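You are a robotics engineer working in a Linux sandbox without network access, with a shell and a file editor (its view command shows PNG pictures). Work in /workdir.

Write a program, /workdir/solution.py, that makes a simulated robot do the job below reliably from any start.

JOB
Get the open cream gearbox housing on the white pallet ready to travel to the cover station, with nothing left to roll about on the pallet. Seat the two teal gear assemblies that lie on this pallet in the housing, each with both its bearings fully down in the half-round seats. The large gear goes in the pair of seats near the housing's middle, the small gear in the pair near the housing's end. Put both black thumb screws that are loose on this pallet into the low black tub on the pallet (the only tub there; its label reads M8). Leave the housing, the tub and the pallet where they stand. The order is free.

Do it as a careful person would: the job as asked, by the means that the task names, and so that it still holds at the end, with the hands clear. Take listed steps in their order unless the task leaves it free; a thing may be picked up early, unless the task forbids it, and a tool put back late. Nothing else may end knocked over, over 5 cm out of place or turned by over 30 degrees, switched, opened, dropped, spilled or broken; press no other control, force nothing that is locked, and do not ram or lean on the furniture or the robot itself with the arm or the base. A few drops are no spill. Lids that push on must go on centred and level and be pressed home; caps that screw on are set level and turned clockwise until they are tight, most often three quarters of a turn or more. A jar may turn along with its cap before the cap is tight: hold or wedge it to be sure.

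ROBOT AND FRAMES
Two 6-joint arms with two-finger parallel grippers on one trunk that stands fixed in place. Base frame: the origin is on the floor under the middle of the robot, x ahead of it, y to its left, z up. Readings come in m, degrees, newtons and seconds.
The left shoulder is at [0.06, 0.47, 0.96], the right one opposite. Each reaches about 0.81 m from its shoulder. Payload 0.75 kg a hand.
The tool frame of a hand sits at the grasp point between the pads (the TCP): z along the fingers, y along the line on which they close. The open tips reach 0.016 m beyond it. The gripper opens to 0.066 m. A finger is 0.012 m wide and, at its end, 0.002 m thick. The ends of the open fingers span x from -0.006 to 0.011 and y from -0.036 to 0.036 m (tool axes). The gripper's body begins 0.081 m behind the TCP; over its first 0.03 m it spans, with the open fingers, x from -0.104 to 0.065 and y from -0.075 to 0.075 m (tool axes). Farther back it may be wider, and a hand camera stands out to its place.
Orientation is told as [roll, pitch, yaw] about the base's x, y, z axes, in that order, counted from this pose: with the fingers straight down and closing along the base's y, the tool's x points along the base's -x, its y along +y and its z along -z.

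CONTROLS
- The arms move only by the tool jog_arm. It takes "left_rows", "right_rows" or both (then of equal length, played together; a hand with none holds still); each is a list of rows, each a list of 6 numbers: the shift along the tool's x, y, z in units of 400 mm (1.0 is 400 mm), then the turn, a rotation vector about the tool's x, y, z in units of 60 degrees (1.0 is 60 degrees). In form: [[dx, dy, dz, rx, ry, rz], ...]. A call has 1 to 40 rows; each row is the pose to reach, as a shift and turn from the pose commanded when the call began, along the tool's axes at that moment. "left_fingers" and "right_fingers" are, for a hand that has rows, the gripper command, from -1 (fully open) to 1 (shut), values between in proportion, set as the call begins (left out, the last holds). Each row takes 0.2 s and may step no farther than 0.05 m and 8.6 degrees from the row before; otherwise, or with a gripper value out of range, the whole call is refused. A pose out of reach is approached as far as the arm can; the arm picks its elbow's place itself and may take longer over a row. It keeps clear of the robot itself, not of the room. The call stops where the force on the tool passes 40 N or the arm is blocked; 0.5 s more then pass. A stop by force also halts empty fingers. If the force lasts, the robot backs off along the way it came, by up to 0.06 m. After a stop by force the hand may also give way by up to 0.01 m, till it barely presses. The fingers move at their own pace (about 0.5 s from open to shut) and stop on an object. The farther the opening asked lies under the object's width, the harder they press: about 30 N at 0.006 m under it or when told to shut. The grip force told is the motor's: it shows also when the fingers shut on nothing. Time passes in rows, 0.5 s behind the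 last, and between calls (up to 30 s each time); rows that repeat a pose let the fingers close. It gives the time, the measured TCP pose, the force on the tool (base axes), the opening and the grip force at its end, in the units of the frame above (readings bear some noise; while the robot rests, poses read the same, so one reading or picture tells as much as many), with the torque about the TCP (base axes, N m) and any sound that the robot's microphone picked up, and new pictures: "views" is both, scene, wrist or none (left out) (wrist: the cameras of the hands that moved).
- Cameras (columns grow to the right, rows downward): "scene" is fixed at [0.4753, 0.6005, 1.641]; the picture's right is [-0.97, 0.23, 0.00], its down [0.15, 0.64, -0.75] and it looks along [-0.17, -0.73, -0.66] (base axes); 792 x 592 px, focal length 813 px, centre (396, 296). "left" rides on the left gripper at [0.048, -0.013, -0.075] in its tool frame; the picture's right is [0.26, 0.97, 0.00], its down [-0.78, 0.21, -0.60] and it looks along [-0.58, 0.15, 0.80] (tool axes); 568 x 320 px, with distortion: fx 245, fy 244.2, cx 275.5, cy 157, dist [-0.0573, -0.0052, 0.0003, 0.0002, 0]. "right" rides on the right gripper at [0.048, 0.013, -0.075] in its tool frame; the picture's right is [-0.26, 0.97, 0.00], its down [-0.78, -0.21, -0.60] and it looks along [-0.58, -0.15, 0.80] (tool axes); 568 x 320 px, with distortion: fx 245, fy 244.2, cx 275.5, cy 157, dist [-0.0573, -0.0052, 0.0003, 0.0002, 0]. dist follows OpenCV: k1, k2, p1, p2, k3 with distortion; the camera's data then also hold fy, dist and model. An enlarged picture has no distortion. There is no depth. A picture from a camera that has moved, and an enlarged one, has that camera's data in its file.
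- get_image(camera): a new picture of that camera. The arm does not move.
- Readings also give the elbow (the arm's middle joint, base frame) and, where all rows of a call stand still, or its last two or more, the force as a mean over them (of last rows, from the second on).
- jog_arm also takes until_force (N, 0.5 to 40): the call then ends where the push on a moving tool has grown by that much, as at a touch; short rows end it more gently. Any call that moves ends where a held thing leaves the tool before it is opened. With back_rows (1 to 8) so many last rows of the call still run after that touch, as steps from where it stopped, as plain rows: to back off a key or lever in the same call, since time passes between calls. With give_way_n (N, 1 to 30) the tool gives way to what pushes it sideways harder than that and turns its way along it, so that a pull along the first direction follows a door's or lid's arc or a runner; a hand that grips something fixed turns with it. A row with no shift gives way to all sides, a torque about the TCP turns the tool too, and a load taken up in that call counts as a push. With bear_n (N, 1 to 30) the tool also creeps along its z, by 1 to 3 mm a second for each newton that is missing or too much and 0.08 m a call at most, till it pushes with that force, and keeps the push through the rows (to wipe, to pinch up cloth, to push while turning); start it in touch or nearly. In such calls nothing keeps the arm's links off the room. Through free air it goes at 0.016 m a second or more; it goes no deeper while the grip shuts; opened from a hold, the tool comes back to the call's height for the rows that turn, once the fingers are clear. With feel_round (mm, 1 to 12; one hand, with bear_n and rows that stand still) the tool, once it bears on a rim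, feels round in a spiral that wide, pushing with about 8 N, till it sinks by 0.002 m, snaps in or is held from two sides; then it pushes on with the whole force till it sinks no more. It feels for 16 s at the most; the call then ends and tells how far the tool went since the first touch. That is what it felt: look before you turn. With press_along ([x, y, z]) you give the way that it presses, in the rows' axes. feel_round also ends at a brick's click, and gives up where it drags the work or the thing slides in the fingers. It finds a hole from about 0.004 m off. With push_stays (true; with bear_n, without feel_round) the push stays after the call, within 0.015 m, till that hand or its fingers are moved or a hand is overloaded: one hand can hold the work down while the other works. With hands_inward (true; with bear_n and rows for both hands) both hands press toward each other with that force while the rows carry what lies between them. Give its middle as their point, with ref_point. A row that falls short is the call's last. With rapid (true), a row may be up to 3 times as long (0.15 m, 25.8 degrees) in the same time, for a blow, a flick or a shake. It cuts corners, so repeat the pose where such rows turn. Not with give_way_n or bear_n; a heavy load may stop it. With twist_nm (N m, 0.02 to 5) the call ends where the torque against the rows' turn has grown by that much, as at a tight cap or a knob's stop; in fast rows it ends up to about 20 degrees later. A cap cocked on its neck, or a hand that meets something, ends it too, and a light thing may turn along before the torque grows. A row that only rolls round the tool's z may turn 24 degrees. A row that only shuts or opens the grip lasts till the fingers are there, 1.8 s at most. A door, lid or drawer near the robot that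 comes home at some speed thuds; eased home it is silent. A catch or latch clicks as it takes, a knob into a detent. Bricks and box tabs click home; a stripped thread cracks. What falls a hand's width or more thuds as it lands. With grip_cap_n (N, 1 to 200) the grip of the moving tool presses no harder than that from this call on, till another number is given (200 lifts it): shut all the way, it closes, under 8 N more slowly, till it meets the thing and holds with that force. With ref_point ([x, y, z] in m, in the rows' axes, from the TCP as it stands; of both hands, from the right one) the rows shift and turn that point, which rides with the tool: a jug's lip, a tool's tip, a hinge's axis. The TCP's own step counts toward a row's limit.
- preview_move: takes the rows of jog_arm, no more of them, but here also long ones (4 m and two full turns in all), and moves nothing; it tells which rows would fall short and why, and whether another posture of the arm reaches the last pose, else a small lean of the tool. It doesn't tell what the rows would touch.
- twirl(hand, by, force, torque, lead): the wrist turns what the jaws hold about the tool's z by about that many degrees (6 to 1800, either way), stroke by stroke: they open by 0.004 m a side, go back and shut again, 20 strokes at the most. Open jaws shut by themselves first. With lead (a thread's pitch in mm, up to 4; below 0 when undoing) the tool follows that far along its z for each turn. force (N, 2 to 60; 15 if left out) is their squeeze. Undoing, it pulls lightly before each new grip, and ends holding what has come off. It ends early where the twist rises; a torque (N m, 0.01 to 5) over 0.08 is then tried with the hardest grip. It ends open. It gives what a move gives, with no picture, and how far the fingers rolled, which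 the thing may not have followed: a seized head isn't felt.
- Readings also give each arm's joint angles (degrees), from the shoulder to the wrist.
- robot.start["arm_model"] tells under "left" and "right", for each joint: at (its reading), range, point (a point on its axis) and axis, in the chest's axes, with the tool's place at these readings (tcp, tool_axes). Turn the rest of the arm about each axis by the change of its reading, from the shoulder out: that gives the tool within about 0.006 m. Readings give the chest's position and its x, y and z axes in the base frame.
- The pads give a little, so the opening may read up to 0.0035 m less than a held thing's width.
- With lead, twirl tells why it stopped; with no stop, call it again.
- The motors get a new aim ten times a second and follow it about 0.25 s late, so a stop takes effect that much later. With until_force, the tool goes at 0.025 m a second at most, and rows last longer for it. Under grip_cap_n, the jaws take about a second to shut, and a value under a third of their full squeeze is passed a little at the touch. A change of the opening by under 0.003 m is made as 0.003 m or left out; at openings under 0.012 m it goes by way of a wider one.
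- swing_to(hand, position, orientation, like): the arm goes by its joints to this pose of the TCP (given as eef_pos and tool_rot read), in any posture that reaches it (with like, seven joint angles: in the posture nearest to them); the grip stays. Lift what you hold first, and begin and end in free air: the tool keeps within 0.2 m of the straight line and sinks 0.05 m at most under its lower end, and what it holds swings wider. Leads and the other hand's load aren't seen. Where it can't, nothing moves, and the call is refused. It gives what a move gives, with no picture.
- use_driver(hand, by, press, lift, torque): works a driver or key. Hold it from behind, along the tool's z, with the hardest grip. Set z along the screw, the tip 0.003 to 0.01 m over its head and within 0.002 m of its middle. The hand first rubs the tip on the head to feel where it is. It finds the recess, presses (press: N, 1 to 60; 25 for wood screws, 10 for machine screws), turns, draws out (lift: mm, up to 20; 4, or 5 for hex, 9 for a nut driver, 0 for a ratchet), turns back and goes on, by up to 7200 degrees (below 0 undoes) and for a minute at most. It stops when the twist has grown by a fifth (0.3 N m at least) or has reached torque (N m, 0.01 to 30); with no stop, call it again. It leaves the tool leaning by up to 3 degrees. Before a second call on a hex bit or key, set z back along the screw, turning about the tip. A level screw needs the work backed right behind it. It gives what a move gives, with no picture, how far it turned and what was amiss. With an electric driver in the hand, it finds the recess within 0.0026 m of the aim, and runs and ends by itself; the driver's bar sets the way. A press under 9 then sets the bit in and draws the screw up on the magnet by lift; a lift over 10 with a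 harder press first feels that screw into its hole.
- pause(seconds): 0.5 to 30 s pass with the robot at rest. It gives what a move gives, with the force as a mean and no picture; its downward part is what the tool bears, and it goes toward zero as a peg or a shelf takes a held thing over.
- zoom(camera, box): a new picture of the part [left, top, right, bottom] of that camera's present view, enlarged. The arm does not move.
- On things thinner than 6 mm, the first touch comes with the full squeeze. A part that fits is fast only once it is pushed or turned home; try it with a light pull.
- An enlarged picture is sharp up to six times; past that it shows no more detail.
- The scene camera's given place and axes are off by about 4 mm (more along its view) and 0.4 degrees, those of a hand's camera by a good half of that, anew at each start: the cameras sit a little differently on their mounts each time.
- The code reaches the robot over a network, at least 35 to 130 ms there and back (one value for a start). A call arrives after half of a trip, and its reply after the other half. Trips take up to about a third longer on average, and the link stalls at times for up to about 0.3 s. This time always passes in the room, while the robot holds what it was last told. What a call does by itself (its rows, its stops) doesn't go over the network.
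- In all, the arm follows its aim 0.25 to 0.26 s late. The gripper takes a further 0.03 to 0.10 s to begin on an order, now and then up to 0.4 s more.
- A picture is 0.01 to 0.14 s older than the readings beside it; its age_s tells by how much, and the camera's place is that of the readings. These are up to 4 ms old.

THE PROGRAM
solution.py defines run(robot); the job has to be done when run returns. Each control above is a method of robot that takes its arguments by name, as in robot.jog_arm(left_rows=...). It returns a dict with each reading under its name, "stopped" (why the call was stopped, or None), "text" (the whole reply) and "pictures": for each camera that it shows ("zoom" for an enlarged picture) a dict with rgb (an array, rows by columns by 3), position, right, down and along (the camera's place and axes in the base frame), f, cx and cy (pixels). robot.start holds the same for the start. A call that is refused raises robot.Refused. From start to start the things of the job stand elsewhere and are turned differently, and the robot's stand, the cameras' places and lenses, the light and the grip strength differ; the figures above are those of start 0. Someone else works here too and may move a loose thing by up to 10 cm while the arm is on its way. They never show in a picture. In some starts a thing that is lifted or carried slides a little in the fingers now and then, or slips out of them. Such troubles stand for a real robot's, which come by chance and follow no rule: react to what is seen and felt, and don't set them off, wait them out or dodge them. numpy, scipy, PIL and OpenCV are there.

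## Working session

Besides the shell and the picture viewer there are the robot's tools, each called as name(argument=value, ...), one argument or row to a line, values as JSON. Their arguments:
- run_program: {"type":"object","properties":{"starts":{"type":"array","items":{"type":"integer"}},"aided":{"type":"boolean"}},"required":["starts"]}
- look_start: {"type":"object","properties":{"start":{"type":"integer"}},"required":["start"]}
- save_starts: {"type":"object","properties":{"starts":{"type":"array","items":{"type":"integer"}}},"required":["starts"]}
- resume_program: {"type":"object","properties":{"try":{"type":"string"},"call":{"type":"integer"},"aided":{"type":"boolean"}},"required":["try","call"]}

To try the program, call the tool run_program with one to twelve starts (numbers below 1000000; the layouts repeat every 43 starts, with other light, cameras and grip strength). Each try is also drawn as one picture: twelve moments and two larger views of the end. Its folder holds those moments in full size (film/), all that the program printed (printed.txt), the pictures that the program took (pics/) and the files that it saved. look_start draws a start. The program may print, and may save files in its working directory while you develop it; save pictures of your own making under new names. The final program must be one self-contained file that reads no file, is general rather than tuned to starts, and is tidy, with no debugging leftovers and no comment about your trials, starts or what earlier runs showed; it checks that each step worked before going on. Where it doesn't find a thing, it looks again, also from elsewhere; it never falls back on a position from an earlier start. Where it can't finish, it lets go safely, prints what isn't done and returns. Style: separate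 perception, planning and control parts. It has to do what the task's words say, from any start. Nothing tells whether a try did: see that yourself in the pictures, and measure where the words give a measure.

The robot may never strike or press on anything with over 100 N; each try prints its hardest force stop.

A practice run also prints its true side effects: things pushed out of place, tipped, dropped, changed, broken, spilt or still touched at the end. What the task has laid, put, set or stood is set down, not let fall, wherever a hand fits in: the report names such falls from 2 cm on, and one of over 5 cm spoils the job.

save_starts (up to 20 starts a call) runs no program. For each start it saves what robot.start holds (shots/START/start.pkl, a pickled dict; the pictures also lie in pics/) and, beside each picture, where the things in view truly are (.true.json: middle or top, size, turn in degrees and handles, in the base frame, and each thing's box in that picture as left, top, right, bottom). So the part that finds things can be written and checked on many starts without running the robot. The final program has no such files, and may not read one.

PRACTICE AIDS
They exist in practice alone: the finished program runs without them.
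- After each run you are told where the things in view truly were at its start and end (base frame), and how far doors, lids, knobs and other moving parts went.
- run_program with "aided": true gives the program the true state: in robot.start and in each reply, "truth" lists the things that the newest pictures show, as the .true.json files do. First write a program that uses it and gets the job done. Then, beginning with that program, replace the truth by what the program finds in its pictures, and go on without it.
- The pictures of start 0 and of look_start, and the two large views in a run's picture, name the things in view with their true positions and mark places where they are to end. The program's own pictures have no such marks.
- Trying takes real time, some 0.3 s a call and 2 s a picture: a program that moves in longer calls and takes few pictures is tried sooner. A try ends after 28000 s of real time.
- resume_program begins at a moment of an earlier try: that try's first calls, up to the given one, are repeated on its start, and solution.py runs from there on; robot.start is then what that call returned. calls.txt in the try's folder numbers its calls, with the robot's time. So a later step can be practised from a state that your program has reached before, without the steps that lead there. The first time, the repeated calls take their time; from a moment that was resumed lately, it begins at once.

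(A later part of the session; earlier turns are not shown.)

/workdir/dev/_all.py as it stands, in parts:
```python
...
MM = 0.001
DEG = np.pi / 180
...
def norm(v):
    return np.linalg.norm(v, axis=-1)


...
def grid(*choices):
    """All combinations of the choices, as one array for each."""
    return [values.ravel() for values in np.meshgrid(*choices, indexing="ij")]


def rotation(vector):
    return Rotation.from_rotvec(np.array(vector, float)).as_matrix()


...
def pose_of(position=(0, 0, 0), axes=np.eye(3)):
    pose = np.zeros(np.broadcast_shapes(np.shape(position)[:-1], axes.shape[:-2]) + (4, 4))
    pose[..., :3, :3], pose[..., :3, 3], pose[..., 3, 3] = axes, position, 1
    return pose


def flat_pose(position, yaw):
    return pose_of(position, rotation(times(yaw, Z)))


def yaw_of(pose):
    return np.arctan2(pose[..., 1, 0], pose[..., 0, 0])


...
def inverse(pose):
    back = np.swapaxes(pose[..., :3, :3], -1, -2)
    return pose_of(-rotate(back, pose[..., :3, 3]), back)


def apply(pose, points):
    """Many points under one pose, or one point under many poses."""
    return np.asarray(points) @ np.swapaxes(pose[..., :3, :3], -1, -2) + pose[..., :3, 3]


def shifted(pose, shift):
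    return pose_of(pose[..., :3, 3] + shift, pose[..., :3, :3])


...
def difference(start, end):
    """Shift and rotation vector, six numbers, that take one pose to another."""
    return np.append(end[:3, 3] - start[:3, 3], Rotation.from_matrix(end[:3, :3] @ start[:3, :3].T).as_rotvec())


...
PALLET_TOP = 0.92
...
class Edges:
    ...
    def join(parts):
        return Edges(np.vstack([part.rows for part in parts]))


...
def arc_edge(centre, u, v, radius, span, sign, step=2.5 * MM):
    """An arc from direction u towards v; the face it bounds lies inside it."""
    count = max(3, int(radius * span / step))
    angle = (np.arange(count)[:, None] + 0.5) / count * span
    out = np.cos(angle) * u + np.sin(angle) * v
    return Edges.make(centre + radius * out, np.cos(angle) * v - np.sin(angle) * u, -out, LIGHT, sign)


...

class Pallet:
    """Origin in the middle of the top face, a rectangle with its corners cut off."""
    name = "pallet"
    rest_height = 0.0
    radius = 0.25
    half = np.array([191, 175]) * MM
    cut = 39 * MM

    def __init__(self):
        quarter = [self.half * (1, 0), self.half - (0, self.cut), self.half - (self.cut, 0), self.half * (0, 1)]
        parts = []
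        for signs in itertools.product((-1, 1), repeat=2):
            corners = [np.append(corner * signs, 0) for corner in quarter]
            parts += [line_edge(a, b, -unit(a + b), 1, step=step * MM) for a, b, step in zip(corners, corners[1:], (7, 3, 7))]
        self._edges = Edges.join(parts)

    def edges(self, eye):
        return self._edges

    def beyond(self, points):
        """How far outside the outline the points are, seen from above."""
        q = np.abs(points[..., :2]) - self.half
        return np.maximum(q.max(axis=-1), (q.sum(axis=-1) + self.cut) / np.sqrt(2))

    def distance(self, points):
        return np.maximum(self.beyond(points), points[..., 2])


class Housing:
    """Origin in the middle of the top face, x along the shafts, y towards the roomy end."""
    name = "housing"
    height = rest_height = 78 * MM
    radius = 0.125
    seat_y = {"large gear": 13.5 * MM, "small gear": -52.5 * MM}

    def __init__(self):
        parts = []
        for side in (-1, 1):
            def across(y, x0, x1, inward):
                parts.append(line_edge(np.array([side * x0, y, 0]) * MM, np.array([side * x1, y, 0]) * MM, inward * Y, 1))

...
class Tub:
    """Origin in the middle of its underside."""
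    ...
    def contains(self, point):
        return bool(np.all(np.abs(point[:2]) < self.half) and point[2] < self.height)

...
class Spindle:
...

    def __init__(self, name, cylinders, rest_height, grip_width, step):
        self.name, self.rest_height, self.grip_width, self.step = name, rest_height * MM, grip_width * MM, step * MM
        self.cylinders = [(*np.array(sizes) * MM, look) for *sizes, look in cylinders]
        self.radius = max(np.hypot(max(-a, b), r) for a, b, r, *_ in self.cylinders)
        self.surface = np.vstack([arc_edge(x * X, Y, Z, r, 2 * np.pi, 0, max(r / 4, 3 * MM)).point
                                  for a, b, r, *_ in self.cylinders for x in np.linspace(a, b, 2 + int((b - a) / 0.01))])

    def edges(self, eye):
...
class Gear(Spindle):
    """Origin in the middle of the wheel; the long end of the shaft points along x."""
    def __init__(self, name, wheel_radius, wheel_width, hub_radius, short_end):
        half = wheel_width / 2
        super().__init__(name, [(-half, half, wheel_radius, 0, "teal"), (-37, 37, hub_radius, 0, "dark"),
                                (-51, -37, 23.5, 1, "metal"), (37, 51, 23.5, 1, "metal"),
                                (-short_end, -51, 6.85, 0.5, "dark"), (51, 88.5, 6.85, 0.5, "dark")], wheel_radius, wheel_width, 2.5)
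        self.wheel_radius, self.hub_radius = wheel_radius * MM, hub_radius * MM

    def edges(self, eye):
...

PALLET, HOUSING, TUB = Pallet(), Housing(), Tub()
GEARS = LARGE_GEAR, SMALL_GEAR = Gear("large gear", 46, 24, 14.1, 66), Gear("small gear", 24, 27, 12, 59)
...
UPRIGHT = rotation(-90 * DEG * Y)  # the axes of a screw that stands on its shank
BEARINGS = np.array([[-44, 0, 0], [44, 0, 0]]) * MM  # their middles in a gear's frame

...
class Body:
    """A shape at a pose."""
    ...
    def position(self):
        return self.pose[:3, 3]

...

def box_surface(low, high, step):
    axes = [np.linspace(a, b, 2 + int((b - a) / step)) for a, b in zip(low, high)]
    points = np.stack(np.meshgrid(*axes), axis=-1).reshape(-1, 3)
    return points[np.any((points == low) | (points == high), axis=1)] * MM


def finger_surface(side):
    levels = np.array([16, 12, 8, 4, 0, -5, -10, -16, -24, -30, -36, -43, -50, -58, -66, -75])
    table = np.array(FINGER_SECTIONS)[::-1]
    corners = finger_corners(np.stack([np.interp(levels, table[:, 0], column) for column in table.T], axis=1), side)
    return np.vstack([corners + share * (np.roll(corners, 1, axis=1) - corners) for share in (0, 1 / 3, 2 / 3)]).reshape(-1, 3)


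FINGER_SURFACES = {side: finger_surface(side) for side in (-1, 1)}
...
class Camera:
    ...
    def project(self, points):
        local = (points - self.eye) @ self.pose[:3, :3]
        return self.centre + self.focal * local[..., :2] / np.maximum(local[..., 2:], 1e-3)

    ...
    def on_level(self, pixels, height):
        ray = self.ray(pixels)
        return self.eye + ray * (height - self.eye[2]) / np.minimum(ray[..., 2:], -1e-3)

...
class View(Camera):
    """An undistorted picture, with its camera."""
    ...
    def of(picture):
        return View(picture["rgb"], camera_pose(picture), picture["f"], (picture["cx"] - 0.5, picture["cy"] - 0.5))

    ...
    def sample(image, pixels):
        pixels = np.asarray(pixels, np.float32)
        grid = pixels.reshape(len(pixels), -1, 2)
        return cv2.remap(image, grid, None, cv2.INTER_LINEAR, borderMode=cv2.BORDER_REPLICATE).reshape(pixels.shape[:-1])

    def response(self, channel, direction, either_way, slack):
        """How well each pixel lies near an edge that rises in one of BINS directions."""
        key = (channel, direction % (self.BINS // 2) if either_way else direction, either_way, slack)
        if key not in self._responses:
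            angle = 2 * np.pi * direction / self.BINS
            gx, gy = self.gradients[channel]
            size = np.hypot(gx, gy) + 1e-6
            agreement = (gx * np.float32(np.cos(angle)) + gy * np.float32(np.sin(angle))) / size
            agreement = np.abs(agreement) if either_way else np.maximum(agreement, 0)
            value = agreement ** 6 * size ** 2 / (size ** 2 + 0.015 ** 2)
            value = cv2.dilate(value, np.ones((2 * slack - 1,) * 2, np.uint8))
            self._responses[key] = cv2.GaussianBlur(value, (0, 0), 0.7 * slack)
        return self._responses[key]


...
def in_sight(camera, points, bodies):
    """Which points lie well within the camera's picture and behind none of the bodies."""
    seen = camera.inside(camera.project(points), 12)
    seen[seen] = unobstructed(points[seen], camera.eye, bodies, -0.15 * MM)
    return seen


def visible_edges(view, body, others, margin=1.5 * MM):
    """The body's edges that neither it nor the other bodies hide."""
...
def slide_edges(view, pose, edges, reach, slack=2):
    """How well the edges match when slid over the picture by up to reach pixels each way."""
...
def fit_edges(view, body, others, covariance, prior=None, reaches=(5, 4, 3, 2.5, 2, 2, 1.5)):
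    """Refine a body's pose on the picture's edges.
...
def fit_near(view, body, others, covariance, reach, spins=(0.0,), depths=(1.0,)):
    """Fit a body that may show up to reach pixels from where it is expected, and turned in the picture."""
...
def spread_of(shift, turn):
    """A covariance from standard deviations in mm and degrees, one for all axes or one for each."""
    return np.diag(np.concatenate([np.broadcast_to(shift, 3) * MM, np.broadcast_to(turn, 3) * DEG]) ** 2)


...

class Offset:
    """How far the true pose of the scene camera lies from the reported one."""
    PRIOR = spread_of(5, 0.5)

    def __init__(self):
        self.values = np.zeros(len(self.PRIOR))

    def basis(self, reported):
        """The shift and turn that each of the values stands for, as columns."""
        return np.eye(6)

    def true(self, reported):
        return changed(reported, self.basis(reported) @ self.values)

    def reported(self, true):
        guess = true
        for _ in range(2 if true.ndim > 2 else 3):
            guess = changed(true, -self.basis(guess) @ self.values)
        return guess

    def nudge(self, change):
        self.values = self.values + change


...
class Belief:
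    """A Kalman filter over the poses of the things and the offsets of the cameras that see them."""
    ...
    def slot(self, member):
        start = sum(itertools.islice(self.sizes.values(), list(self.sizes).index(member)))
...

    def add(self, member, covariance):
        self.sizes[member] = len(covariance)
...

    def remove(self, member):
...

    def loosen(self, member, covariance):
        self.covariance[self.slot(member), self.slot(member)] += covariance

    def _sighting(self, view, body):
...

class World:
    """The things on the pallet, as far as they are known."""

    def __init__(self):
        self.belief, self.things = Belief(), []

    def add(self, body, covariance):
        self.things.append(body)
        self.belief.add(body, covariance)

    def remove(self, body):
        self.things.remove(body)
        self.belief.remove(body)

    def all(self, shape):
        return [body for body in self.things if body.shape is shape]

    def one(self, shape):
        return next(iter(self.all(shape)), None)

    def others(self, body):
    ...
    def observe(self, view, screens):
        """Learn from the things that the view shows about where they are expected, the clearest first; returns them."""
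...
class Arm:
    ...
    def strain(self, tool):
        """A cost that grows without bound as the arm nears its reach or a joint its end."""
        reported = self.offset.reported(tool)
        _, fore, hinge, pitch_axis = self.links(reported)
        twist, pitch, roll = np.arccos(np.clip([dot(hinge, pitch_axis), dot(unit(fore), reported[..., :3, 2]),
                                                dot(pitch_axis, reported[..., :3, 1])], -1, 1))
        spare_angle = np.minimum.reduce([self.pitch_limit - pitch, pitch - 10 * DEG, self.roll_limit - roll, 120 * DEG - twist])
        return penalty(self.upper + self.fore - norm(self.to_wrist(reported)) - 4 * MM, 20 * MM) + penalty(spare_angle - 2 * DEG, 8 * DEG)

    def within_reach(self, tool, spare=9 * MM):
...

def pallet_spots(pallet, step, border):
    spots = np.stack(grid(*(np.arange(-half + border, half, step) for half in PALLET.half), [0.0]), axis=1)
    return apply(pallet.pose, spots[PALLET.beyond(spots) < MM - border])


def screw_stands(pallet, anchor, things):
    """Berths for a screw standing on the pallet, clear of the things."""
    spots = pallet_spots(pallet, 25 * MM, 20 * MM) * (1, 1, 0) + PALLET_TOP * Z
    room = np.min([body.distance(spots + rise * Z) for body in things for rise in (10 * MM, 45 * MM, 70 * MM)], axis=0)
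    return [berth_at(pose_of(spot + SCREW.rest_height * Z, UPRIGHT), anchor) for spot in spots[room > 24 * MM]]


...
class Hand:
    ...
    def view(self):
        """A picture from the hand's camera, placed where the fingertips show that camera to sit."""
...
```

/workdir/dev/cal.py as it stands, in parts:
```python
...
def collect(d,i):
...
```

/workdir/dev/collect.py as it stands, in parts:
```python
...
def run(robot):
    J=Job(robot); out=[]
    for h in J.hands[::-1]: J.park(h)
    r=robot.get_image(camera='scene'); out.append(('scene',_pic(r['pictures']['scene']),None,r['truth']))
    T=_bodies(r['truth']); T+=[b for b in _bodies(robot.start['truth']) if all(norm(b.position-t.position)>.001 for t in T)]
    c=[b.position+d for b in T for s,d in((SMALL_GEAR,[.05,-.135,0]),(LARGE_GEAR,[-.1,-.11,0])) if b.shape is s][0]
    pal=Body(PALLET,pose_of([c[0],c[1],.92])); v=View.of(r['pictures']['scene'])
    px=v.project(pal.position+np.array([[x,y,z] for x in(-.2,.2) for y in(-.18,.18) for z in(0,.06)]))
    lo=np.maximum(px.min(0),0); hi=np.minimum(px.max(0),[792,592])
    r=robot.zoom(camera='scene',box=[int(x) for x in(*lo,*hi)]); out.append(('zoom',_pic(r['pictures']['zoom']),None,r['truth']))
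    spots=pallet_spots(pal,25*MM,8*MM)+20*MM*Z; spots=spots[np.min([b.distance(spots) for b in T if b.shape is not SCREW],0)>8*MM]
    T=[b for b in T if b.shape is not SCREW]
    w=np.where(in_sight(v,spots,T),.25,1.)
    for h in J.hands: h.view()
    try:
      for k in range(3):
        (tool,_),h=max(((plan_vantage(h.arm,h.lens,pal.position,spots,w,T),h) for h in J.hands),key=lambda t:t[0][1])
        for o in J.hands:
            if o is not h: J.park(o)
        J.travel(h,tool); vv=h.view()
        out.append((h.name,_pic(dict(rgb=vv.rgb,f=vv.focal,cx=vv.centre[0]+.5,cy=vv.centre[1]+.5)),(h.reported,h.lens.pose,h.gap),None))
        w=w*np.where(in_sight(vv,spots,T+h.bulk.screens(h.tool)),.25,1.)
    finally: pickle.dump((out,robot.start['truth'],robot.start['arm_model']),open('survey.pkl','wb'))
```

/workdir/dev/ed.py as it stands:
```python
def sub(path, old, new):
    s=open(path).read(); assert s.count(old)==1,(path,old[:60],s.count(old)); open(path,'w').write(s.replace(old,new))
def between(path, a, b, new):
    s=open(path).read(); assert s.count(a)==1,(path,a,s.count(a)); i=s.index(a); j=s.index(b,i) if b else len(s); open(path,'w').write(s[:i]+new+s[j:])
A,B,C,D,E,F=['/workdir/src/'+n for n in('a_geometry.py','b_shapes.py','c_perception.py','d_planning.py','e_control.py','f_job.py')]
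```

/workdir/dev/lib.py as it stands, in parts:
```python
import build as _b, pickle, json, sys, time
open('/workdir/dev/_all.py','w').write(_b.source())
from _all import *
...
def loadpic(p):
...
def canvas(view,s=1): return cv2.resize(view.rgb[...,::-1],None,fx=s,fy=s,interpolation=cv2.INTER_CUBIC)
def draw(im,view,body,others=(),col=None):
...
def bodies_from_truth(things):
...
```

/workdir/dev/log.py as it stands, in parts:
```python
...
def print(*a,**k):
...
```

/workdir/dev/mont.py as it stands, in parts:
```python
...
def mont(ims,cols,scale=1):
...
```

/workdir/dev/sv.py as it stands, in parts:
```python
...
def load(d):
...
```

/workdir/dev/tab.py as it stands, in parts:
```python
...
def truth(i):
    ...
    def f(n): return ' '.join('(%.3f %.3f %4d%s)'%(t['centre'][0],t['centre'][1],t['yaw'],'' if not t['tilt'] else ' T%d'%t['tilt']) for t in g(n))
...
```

```bash
cd /workdir && cat > /tmp/e.py <<'EOF'
import sys; sys.path.insert(0,'/workdir/dev')
from ed import *
# shapes: resting poses and tell-tale colours
sub(B,'''class Pallet:
''','''def box_surface(low, high, step):
    axes = [np.linspace(a, b, 2 + int((b - a) / step)) for a, b in zip(low, high)]
    points = np.stack(np.meshgrid(*axes), axis=-1).reshape(-1, 3)
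    return points[np.any((points == low) | (points == high), axis=1)] * MM


def lying(height, yaws, pitch=0.0):
    """Poses at a height above the pallet's top, pitched, then turned by each of the yaws, in degrees."""
    return flat_pose((PALLET_TOP + height) * Z, np.array(yaws) * DEG) @ pose_of(axes=rotation(pitch * DEG * Y))


class Pallet:
''')
between(B,'''def box_surface(low, high, step):
    axes = [np.linspace(a, b, 2 + int((b - a) / step)) for a, b in zip(low, high)]
    points = np.stack(np.meshgrid(*axes), axis=-1).reshape(-1, 3)
    return points[np.any((points == low) | (points == high), axis=1)] * MM


def finger_surface''','(side):','def finger_surface')
sub(B,'''    rest_height = 0.0
    radius = 0.25
''','''    rests = lying(0.0, range(-6, 7, 2))
    radius = 0.25
''')
sub(B,'''    height = rest_height = 78 * MM
''','''    rests = lying(78 * MM, range(0, 360, 4))
''')
sub(B,'''    rest_height = 0.0
    radius = 0.1
    half = np.array([70, 50]) * MM
''','''    rests = lying(0.0, range(0, 180, 6))
    colour, swatch = "dark", box_surface((-62, -42, 5), (62, 42, 48), 20)
    radius = 0.1
    half = np.array([70, 50]) * MM
''')
sub(B,'''    def __init__(self, name, cylinders, rest_height, grip_width, step):
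        self.name, self.rest_height, self.grip_width, self.step = name, rest_height * MM, grip_width * MM, step * MM
''','''    def __init__(self, name, cylinders, grip_width, step):
        self.name, self.grip_width, self.step = name, grip_width * MM, step * MM
''')
sub(B,'''        self.radius = max(np.hypot(max(-a, b), r) for a, b, r, *_ in self.cylinders)
''','''        self.radius = max(np.hypot(max(-a, b), r) for a, b, r, *_ in self.cylinders)
        _, _, girth, _, self.colour = self.cylinders[0]
        self.swatch = arc_edge(0 * X, Y, Z, girth - 4 * MM, 2 * np.pi, 0, girth / 4).point
''')
sub(B,'''(51, 88.5, 6.85, 0.5, "dark")], wheel_radius, wheel_width, 2.5)
        self.wheel_radius, self.hub_radius = wheel_radius * MM, hub_radius * MM
''','''(51, 88.5, 6.85, 0.5, "dark")], wheel_width, 2.5)
        self.wheel_radius, self.hub_radius = wheel_radius * MM, hub_radius * MM
        self.rests = lying(self.wheel_radius, range(0, 360, 8))
        self.odd_rests = np.vstack([lying(height, range(0, 360, 8), pitch) for pitch in (-16, 0, 16)
                                    for height in (self.wheel_radius, 85 * MM, 78 * MM + self.wheel_radius)])
''')
between(B,'PALLET, HOUSING, TUB = Pallet()','BEARINGS = ','''class Screw(Spindle):
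    """Origin in the middle of the knob; x points away from the shank."""
    rests = lying(28.5 * MM, [0], -90)
    odd_rests = np.vstack([lying(8 * MM, range(0, 360, 20), -14), lying(5.5 * MM, [0], 90)])

    def __init__(self):
        super().__init__("thumb screw", [(-5.5, 5.5, 9, 0.7, "dark"), (-11.5, -5.5, 5.5, 0, None), (-28.5, -11.5, 3, 0.5, "metal")], 18, 1.5)


PALLET, HOUSING, TUB, SCREW = Pallet(), Housing(), Tub(), Screw()
GEARS = LARGE_GEAR, SMALL_GEAR = Gear("large gear", 46, 24, 14.1, 66), Gear("small gear", 24, 27, 12, 59)
''')
sub(D,'pose_of(spot + SCREW.rest_height * Z, UPRIGHT), anchor) for','shifted(SCREW.rests[0], spot * (1, 1, 0)), anchor) for')
sub(D,'20 * MM) * (1, 1, 0) + PALLET_TOP * Z\n','20 * MM)\n')
between(D,'def pallet_spots','def screw_stands','')
sub(D,'pallet_spots(pallet, 25 * MM, 20 * MM)','apply(pallet.pose, PALLET.spots(25 * MM, 20 * MM))')
sub(B,'''    def distance(self, points):
        return np.maximum(self.beyond(points), points[..., 2])
''','''    def spots(self, step, border):
        """A grid of points on the top face that keep this far inside the outline."""
        spots = np.stack(grid(*(np.arange(-half + border, half - border, step) for half in self.half), [0.0]), axis=1)
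        return spots[self.beyond(spots) < MM - border]

    def distance(self, points):
        return np.maximum(self.beyond(points), points[..., 2])
''')
sub(C,'''    def response(self,''','''    def shows(self, colour, points):
        """Which of the points appear in the colour, teal or dark."""
        pixels = self.project(points)
        if colour == "teal":
            return self.sample(self.teal, pixels) > 0.12
        return self.sample(self.light, pixels) < 0.52 * np.percentile(self.light, 90)

    def response(self,''')
sub(C,'''class Offset:
''','''def search(view, shape, poses, reach, others, covariance):
    """Bodies of a shape that lie within reach of one of the poses, at about its height, with their fits, the clearest first."""
    step, places = min(shape.radius / 50, 2.5 * MM), poses[:, :3, 3]
    middle = (places.min(axis=0) + places.max(axis=0)) / 2
    plumb = view.plumb(middle, np.abs(places - middle).max() + reach + 2 * shape.radius, step)
    tries = []
    for pose in poses:
        edges = visible_edges(plumb, Body(shape, pose), [])
        score, slide = slide_edges(plumb, pose, edges[::1 + len(edges) // 150], int(reach / step))
        tries.append((score, pose_of(plumb.on_level(plumb.project(pose[:3, 3]) + slide, pose[2, 3]), pose[:3, :3])))
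    bodies = []
    for _, pose in sorted(tries, key=lambda t: -t[0]):
        if len(bodies) < 8 and all(norm(pose[:3, 3] - body.position) > 8 * MM or pose[:3, 0] @ body.pose[:3, 0] < 0.95 for body in bodies):
            bodies.append(Body(shape, pose))
    fits = [fit_near(view, body, others, covariance, 6) for body in bodies]
    return [(Body(shape, fit.pose), fit) for fit in sorted(fits, key=lambda fit: -fit.evidence)]


def likely_poses(view, shape, rests, pallet, others, cell):
    """The resting poses, placed in each cell of the pallet where the view shows the shape's colour."""
    poses, spots = [], apply(pallet.pose, PALLET.spots(4 * MM, -8 * MM))
    for height in np.unique(rests[:, 2, 3]):
        spots[:, 2] = height
        likely = spots[view.shows(shape.colour, spots)]
        cells = np.unique(np.round(likely[in_sight(view, likely, others)] * (1, 1, 0) / cell), axis=0) * cell
        poses += [shifted(rest, place) for rest in rests[rests[:, 2, 3] == height] for place in cells]
    return np.array(poses)


def coloured(view, body, others):
    """Whether the body shows its colour where nothing hides it."""
    points = apply(body.pose, body.shape.swatch)
    points = points[in_sight(view, points, others)]
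    return len(points) > 3 and view.shows(body.shape.colour, points).mean() > 0.6


class Offset:
''')
sub('/workdir/dev/aid.py','UPRIGHT','SCREW.rests[0,:3,:3]')
sub('/workdir/dev/collect.py','pallet_spots(pal,25*MM,8*MM)','apply(pal.pose,PALLET.spots(25*MM,8*MM))')
EOF
python /tmp/e.py; grep -n "rest_height\|UPRIGHT\|pallet_spots\|\.height" src/*.py
cat > dev/s1.py <<'EOF'
from sv import *
from tab import truth
import glob
def pal_of(B): c=B['small'].position+[.05,-.135,0]; return Body(PALLET,pose_of([c[0],c[1],.92]))
def show(R,T,n=2): return ' '.join('[%.2f/%d d%.0f y%.0f]'%(f.share,f.count,1000*norm((b.position-T.position)[:2]),norm(difference(b.pose,T.pose)[3:])/DEG) for b,f in R[:n])
if __name__=='__main__':
  for a in sys.argv[1:]:
    if a.isdigit(): v=View.of(loadpic(f'/workdir/shots/{a}/pics/000_scene')); B=bodies_from_truth(truth(a))
    else: V,B=load(a); v=V[0][1]
    t0=time.time(); W=np.array([.52,.05,0])
    H=search(v,HOUSING,shifted(HOUSING.rests,W),.3,[],spread_of((10,10,5),(.5,.5,4))); t1=time.time()
    Pp=search(v,PALLET,shifted(PALLET.rests,W),.25,[H[0][0]],spread_of((10,10,5),(.5,.5,2)))
    print(a[-7:],'H',show(H,B['housing'],3),'P',show(Pp,pal_of(B),3),'%.1f %.1f'%(t1-t0,time.time()-t1),flush=True)
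EOF
cd dev && python s1.py ../runs/014_* 0 1 2 3 4 5 7 8
```

```text
src/b_shapes.py:184:                outline = (reach - 2 * MM) * normal if facing else reach * normal + (self.height - 0.5 * MM) * Z
src/b_shapes.py:197:        return bool(np.all(np.abs(point[:2]) < self.half) and point[2] < self.height)
src/b_shapes.py:201:        return np.maximum(box_distance(points, (*-self.half, 0), (*self.half, self.height), 6 * MM),
start10 H [0.92/502 d7 y0] [0.14/67 d286 y93] [0.36/195 d7 y180] P [0.70/124 d7 y0] 0.8 0.1
start12 H [0.95/516 d8 y0] [0.57/310 d37 y180] [0.32/174 d14 y174] P [0.68/157 d10 y0] [0.31/72 d20 y5] 0.9 0.1
start14 H [0.98/564 d5 y1] [0.60/346 d43 y180] [0.20/109 d210 y80] P [0.86/166 d7 y1] [0.85/165 d7 y1] 0.9 0.1
start15 H [0.94/515 d5 y0] [0.36/198 d7 y175] [0.32/174 d13 y10] P [0.67/156 d9 y0] [0.37/80 d19 y6] 0.9 0.1
start17 H [0.95/513 d3 y0] [0.58/318 d38 y180] [0.20/107 d174 y83] P [0.68/147 d4 y1] [0.34/74 d16 y4] 0.9 0.1
start30 H [0.88/492 d14 y1] [0.37/207 d14 y179] [0.31/174 d13 y10] P [0.63/118 d15 y0] [0.35/64 d22 y5] 0.9 0.1
_start6 H [0.97/527 d9 y0] [0.40/217 d9 y179] [0.31/167 d4 y9] P [0.67/146 d9 y1] 0.9 0.1
_start9 H [0.87/488 d13 y0] [0.32/178 d11 y180] [0.27/153 d15 y6] P [0.67/155 d15 y1] [0.43/99 d9 y2] 0.9 0.1
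0 H [0.95/520 d8 y1] [0.46/254 d9 y179] [0.18/91 d247 y80] P [0.63/111 d8 y1] [0.26/50 d12 y3] 0.9 0.1
1 H [0.85/474 d4 y0] [0.53/296 d36 y180] [0.20/115 d258 y78] P [0.40/74 d8 y2] 0.9 0.1
2 H [0.95/523 d3 y0] [0.44/241 d3 y180] [0.36/200 d9 y8] P [0.73/153 d4 y0] 0.9 0.1
3 H [0.93/509 d4 y0] [0.40/217 d3 y180] [0.21/117 d290 y166] P [0.24/46 d90 y2] [0.25/51 d82 y4] 0.9 0.1
4 H [0.96/550 d3 y0] [0.46/261 d5 y180] [0.17/95 d14 y11] P [0.62/136 d3 y0] 0.9 0.1
5 H [0.94/521 d5 y0] [0.40/223 d4 y180] [0.23/116 d253 y86] P [0.70/141 d6 y1] 0.8 0.1
7 H [0.95/520 d4 y0] [0.39/216 d3 y180] [0.19/109 d235 y95] P [0.68/119 d5 y1] 0.9 0.1
8 H [0.93/521 d2 y0] [0.37/206 d3 y180] [0.16/90 d17 y12] P [0.67/135 d2 y0] 0.9 0.1
```

```bash
cd /workdir && cat > /tmp/c.py <<'EOF'
import sys; sys.path.insert(0,'/workdir/dev')
from s1 import *
ims=[]
for a in (10,12,30,9):
    V,B=load('/workdir/runs/014_start%d'%a); v=V[1][1]; W=np.array([.52,.05,0])
    H=search(v,HOUSING,shifted(HOUSING.rests,W),.3,[],spread_of((10,10,5),(.5,.5,4)))
    Pp=search(v,PALLET,shifted(PALLET.rests,W),.25,[H[0][0]],spread_of((10,10,5),(.5,.5,2)))
    print(show(Pp,pal_of(B)),Pp[0][0].position-H[0][0].position-pal_of(B).position+B['housing'].position)
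    ims.append(draw(canvas(v),v,Pp[0][0],[H[0][0]]))
cv2.imwrite('/tmp/m.jpg',mont(ims,2))
EOF
python /tmp/c.py
```

```text
[0.72/128 d8 y0] [-0. -0. -0.]
[0.52/120 d10 y1] [0.25/59 d21 y6] [-0. -0.  0.]
[0.63/115 d14 y0] [0.20/37 d21 y5] [-0.  0.  0.]
[0.61/142 d15 y1] [0.23/48 d11 y5] [-0.  0. -0.]
```

View /tmp/m.jpg

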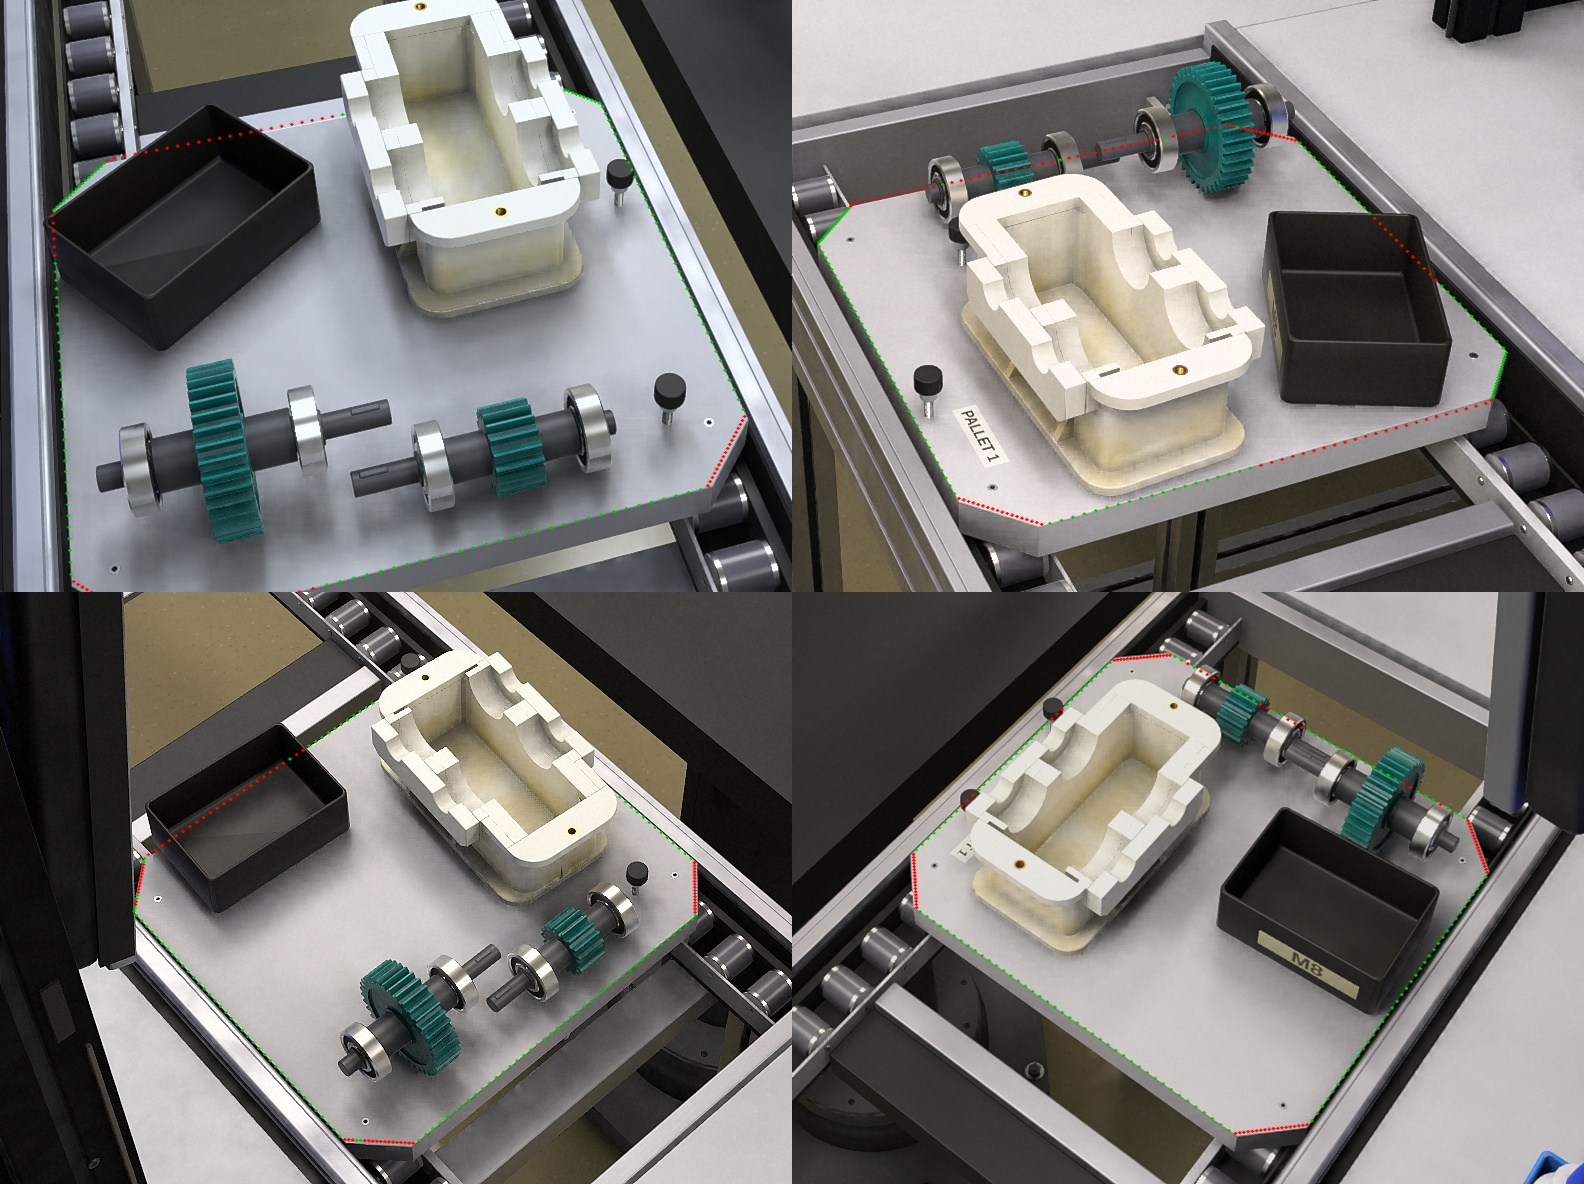

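```bash
cd /workdir && cat > /tmp/c.py <<'EOF'
import sys; sys.path.insert(0,'/workdir/dev')
from s1 import *
import _all
D=[]
for d in sorted(glob.glob('/workdir/runs/014_*')):
    V,B=load(d); v=V[1][1]; W=np.array([.52,.05,0])
    H=search(v,HOUSING,shifted(HOUSING.rests,W),.3,[],spread_of((10,10,5),(.5,.5,4)))
    Pp=search(v,PALLET,shifted(PALLET.rests,W),.25,[H[0][0]],spread_of((10,10,5),(.5,.5,2)))
    D.append((v,H[0][0],Pp[0][0]))
for hx,hy,c in [(191,175,39),(191,175,41),(191,175,42),(190,175,40),(190,175,41),(190,174,40),(191,176,42),(190,176,41),(189,175,40),(189,174,39)]:
    Pallet.half=np.array([hx,hy])*MM; Pallet.cut=c*MM; s=Pallet()
    F=[fit_edges(v,Body(s,p.pose),[h],spread_of((10,10,5),(.5,.5,2))) for v,h,p in D]
    print(hx,hy,c,np.array([f.share for f in F]),'dz',np.array([f.pose[2,3]-h.position[2]+.078 for f,(v,h,p) in zip(F,D)]).mean()*1000)
EOF
python /tmp/c.py
```

```text
191 175 39 [0.72 0.51 0.81 0.5  0.58 0.62 0.53 0.61] dz 2.4923783922445875
191 175 41 [0.66 0.49 0.68 0.5  0.7  0.58 0.5  0.59] dz 3.2468953482145957
191 175 42 [0.66 0.56 0.65 0.48 0.68 0.58 0.56 0.6 ] dz 0.944312687676821
190 175 40 [0.7  0.5  0.66 0.5  0.65 0.6  0.53 0.6 ] dz 5.728567809681673
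190 175 41 [0.71 0.57 0.62 0.53 0.7  0.58 0.56 0.6 ] dz 3.8532424730806367
190 174 40 [0.69 0.54 0.7  0.49 0.63 0.6  0.59 0.61] dz 5.767335043150343
191 176 42 [0.69 0.5  0.61 0.49 0.69 0.6  0.5  0.61] dz 3.5373000478892553
190 176 41 [0.71 0.5  0.6  0.51 0.63 0.61 0.51 0.59] dz 5.794248309267863
189 175 40 [0.7  0.59 0.61 0.48 0.62 0.6  0.57 0.61] dz 6.9510924778489604
189 174 39 [0.72 0.51 0.7  0.53 0.61 0.6  0.53 0.6 ] dz 8.787526087150596
```

```bash
cd /workdir && cat > /tmp/c.py <<'EOF'
import sys; sys.path.insert(0,'/workdir/dev')
from s1 import *
ims=[]
for a in (9,30,14):
    V,B=load('/workdir/runs/014_start%d'%a); v=V[1][1]; W=np.array([.52,.05,0])
    H=search(v,HOUSING,shifted(HOUSING.rests,W),.3,[],spread_of((10,10,5),(.5,.5,4)))
    p=search(v,PALLET,shifted(PALLET.rests,W),.25,[H[0][0]],spread_of((10,10,5),(.5,.5,2)))[0][0]
    for sx,sy in((-1,-1),(-1,1),(1,1),(1,-1)):
        w=v.plumb(apply(p.pose,[sx*.17,sy*.155,0]),.04,.00025); ims.append(draw(canvas(w),w,p,[],(0,0,255)))
cv2.imwrite('/tmp/m.jpg',mont(ims,4))
EOF
python /tmp/c.py
```

```text
(no output)
```

View /tmp/m.jpg

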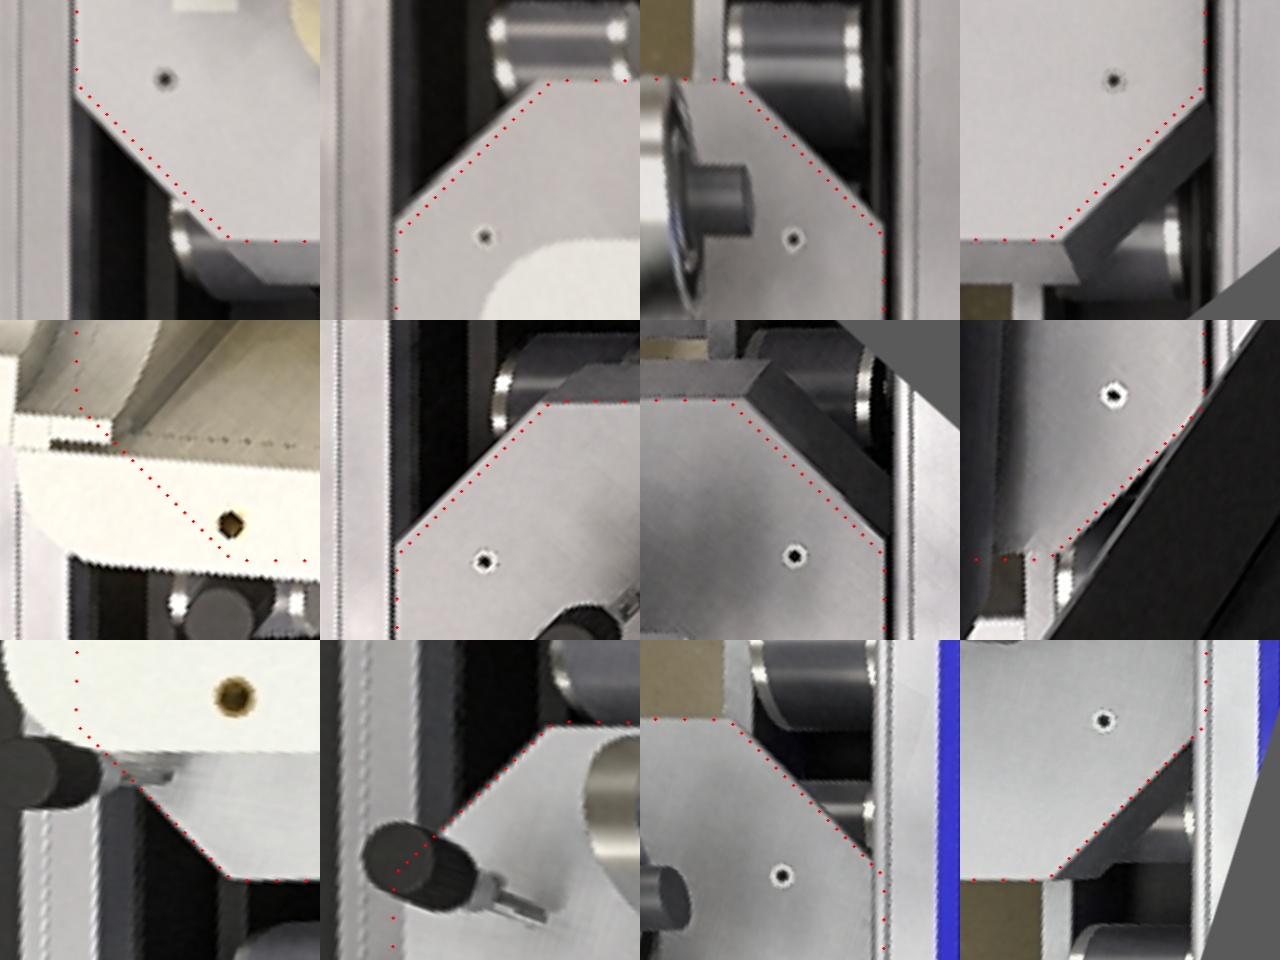

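```bash
cd /workdir && cat > /tmp/e.py <<'EOF'
import sys; sys.path.insert(0,'/workdir/dev')
from ed import *
sub(B,'cut = 39 * MM','cut = 36 * MM')
sub(C,'''    def loosen(self, member, covariance):
        self.covariance[self.slot(member), self.slot(member)] += covariance
''','''    def loosen(self, members, covariance):
        """Allow for one unknown change that these members share."""
        for a, b in itertools.product(members, repeat=2):
            self.covariance[self.slot(a), self.slot(b)] += covariance
''')
between(C,'class World:','    def add(self, body, covariance):\n        self.things.append','''class World:
    """The pallet and the things on it, as far as they are known."""
    WORKSPACE = np.array([0.52, 0.05, 0.0])  # the middle of the ground that the arms share
    RESTING = spread_of((15, 15, 0.6), (0.3, 0.3, 5))  # how well a search places a thing that rests as usual
    FALLEN = spread_of(15, 10)

    def __init__(self):
        self.belief, self.pallet, self.things = Belief(), None, []
        self.screws_in_tub = 0
        self.mirages = []  # places where a screw was made out from afar, but not from near by

''')
s=open(C).read()+'''
    def missing(self):
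        """The shapes of the things that are not accounted for."""
        screws = [SCREW] * (2 - self.screws_in_tub - len(self.all(SCREW)))
        return [PALLET] * (self.pallet is None) + [shape for shape in (HOUSING, TUB, *GEARS) if not self.one(shape)] + screws

    def find_pallet(self, view, screens):
        housing = self.one(HOUSING)
        poses = shifted(PALLET.rests, housing.position * (1, 1, 0))
        for pallet, fit in search(view, PALLET, poses, 0.17, screens + self.things, spread_of((10, 10, 5), (0.5, 0.5, 2)))[:1]:
            if fit.share > 0.5 and fit.count > 60:
                self.pallet = Body(PALLET, flat_pose(pallet.position * (1, 1, 0) + PALLET_TOP * Z, yaw_of(pallet.pose)))

    def possible(self, body, others):
        """Whether a body would be on the pallet and not inside one of the others."""
        core = apply(body.pose, body.shape.swatch)
        if body.shape is SCREW and (sum(norm(body.position - place) < 12 * MM for place in self.mirages) > 1
                                    or any(TUB.contains(apply(inverse(tub.pose), body.position)) for tub in self.all(TUB))):
            return False
        return (PALLET.beyond(apply(inverse(self.pallet.pose), body.position)) < 5 * MM
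                and all(other.distance(core).min() > -4 * MM for other in others))

    def find(self, view, shape, fallen, others, screens):
        """The clearest body of a shape that the view shows beside the others, or None."""
        spread = spread_of((10, 10, 5), (0.7, 0.7, 4)) + fallen * self.FALLEN
        if shape is HOUSING:
            found = search(view, shape, shifted(shape.rests, self.WORKSPACE), 0.3, screens + others, spread)
            return next((body for body, fit in found if fit.share > 0.7 and fit.count > 120), None)
        cell = min(shape.radius, 60 * MM)
        poses = likely_poses(view, shape, shape.odd_rests if fallen else shape.rests, self.pallet, screens + others, cell)
        found = search(view, shape, poses, 0.6 * cell, screens + others, spread) if len(poses) else []
        return next((body for body, fit in found if fit.evidence > shape.least_evidence and self.possible(body, others)
                     and coloured(view, body, screens + others)), None)

    def survey(self, view, screens, fallen):
        """Search a view for what is missing or not where it was, if asked also for things that have fallen over."""
        seen = self.observe(view, screens)
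        for shape in (HOUSING, TUB, LARGE_GEAR, SMALL_GEAR, SCREW, SCREW):
            if shape is TUB and self.one(HOUSING):
                self.find_pallet(view, screens)
            former = None if shape is SCREW else self.one(shape)
            if (shape is not HOUSING and self.pallet is None) or former in seen or (former is None and shape not in self.missing()):
                continue
            for odd in (False, True)[:1 + (fallen and isinstance(shape, Spindle))]:
                body = self.find(view, shape, odd, seen + self.all(SCREW), screens)
                if body:
                    if former:
                        self.remove(former)
                    self.add(body, self.FALLEN if odd else self.RESTING)
                    seen.append(body)
                    break
'''
open(C,'w').write(s)
EOF
echo
```

```text
(no output)
```

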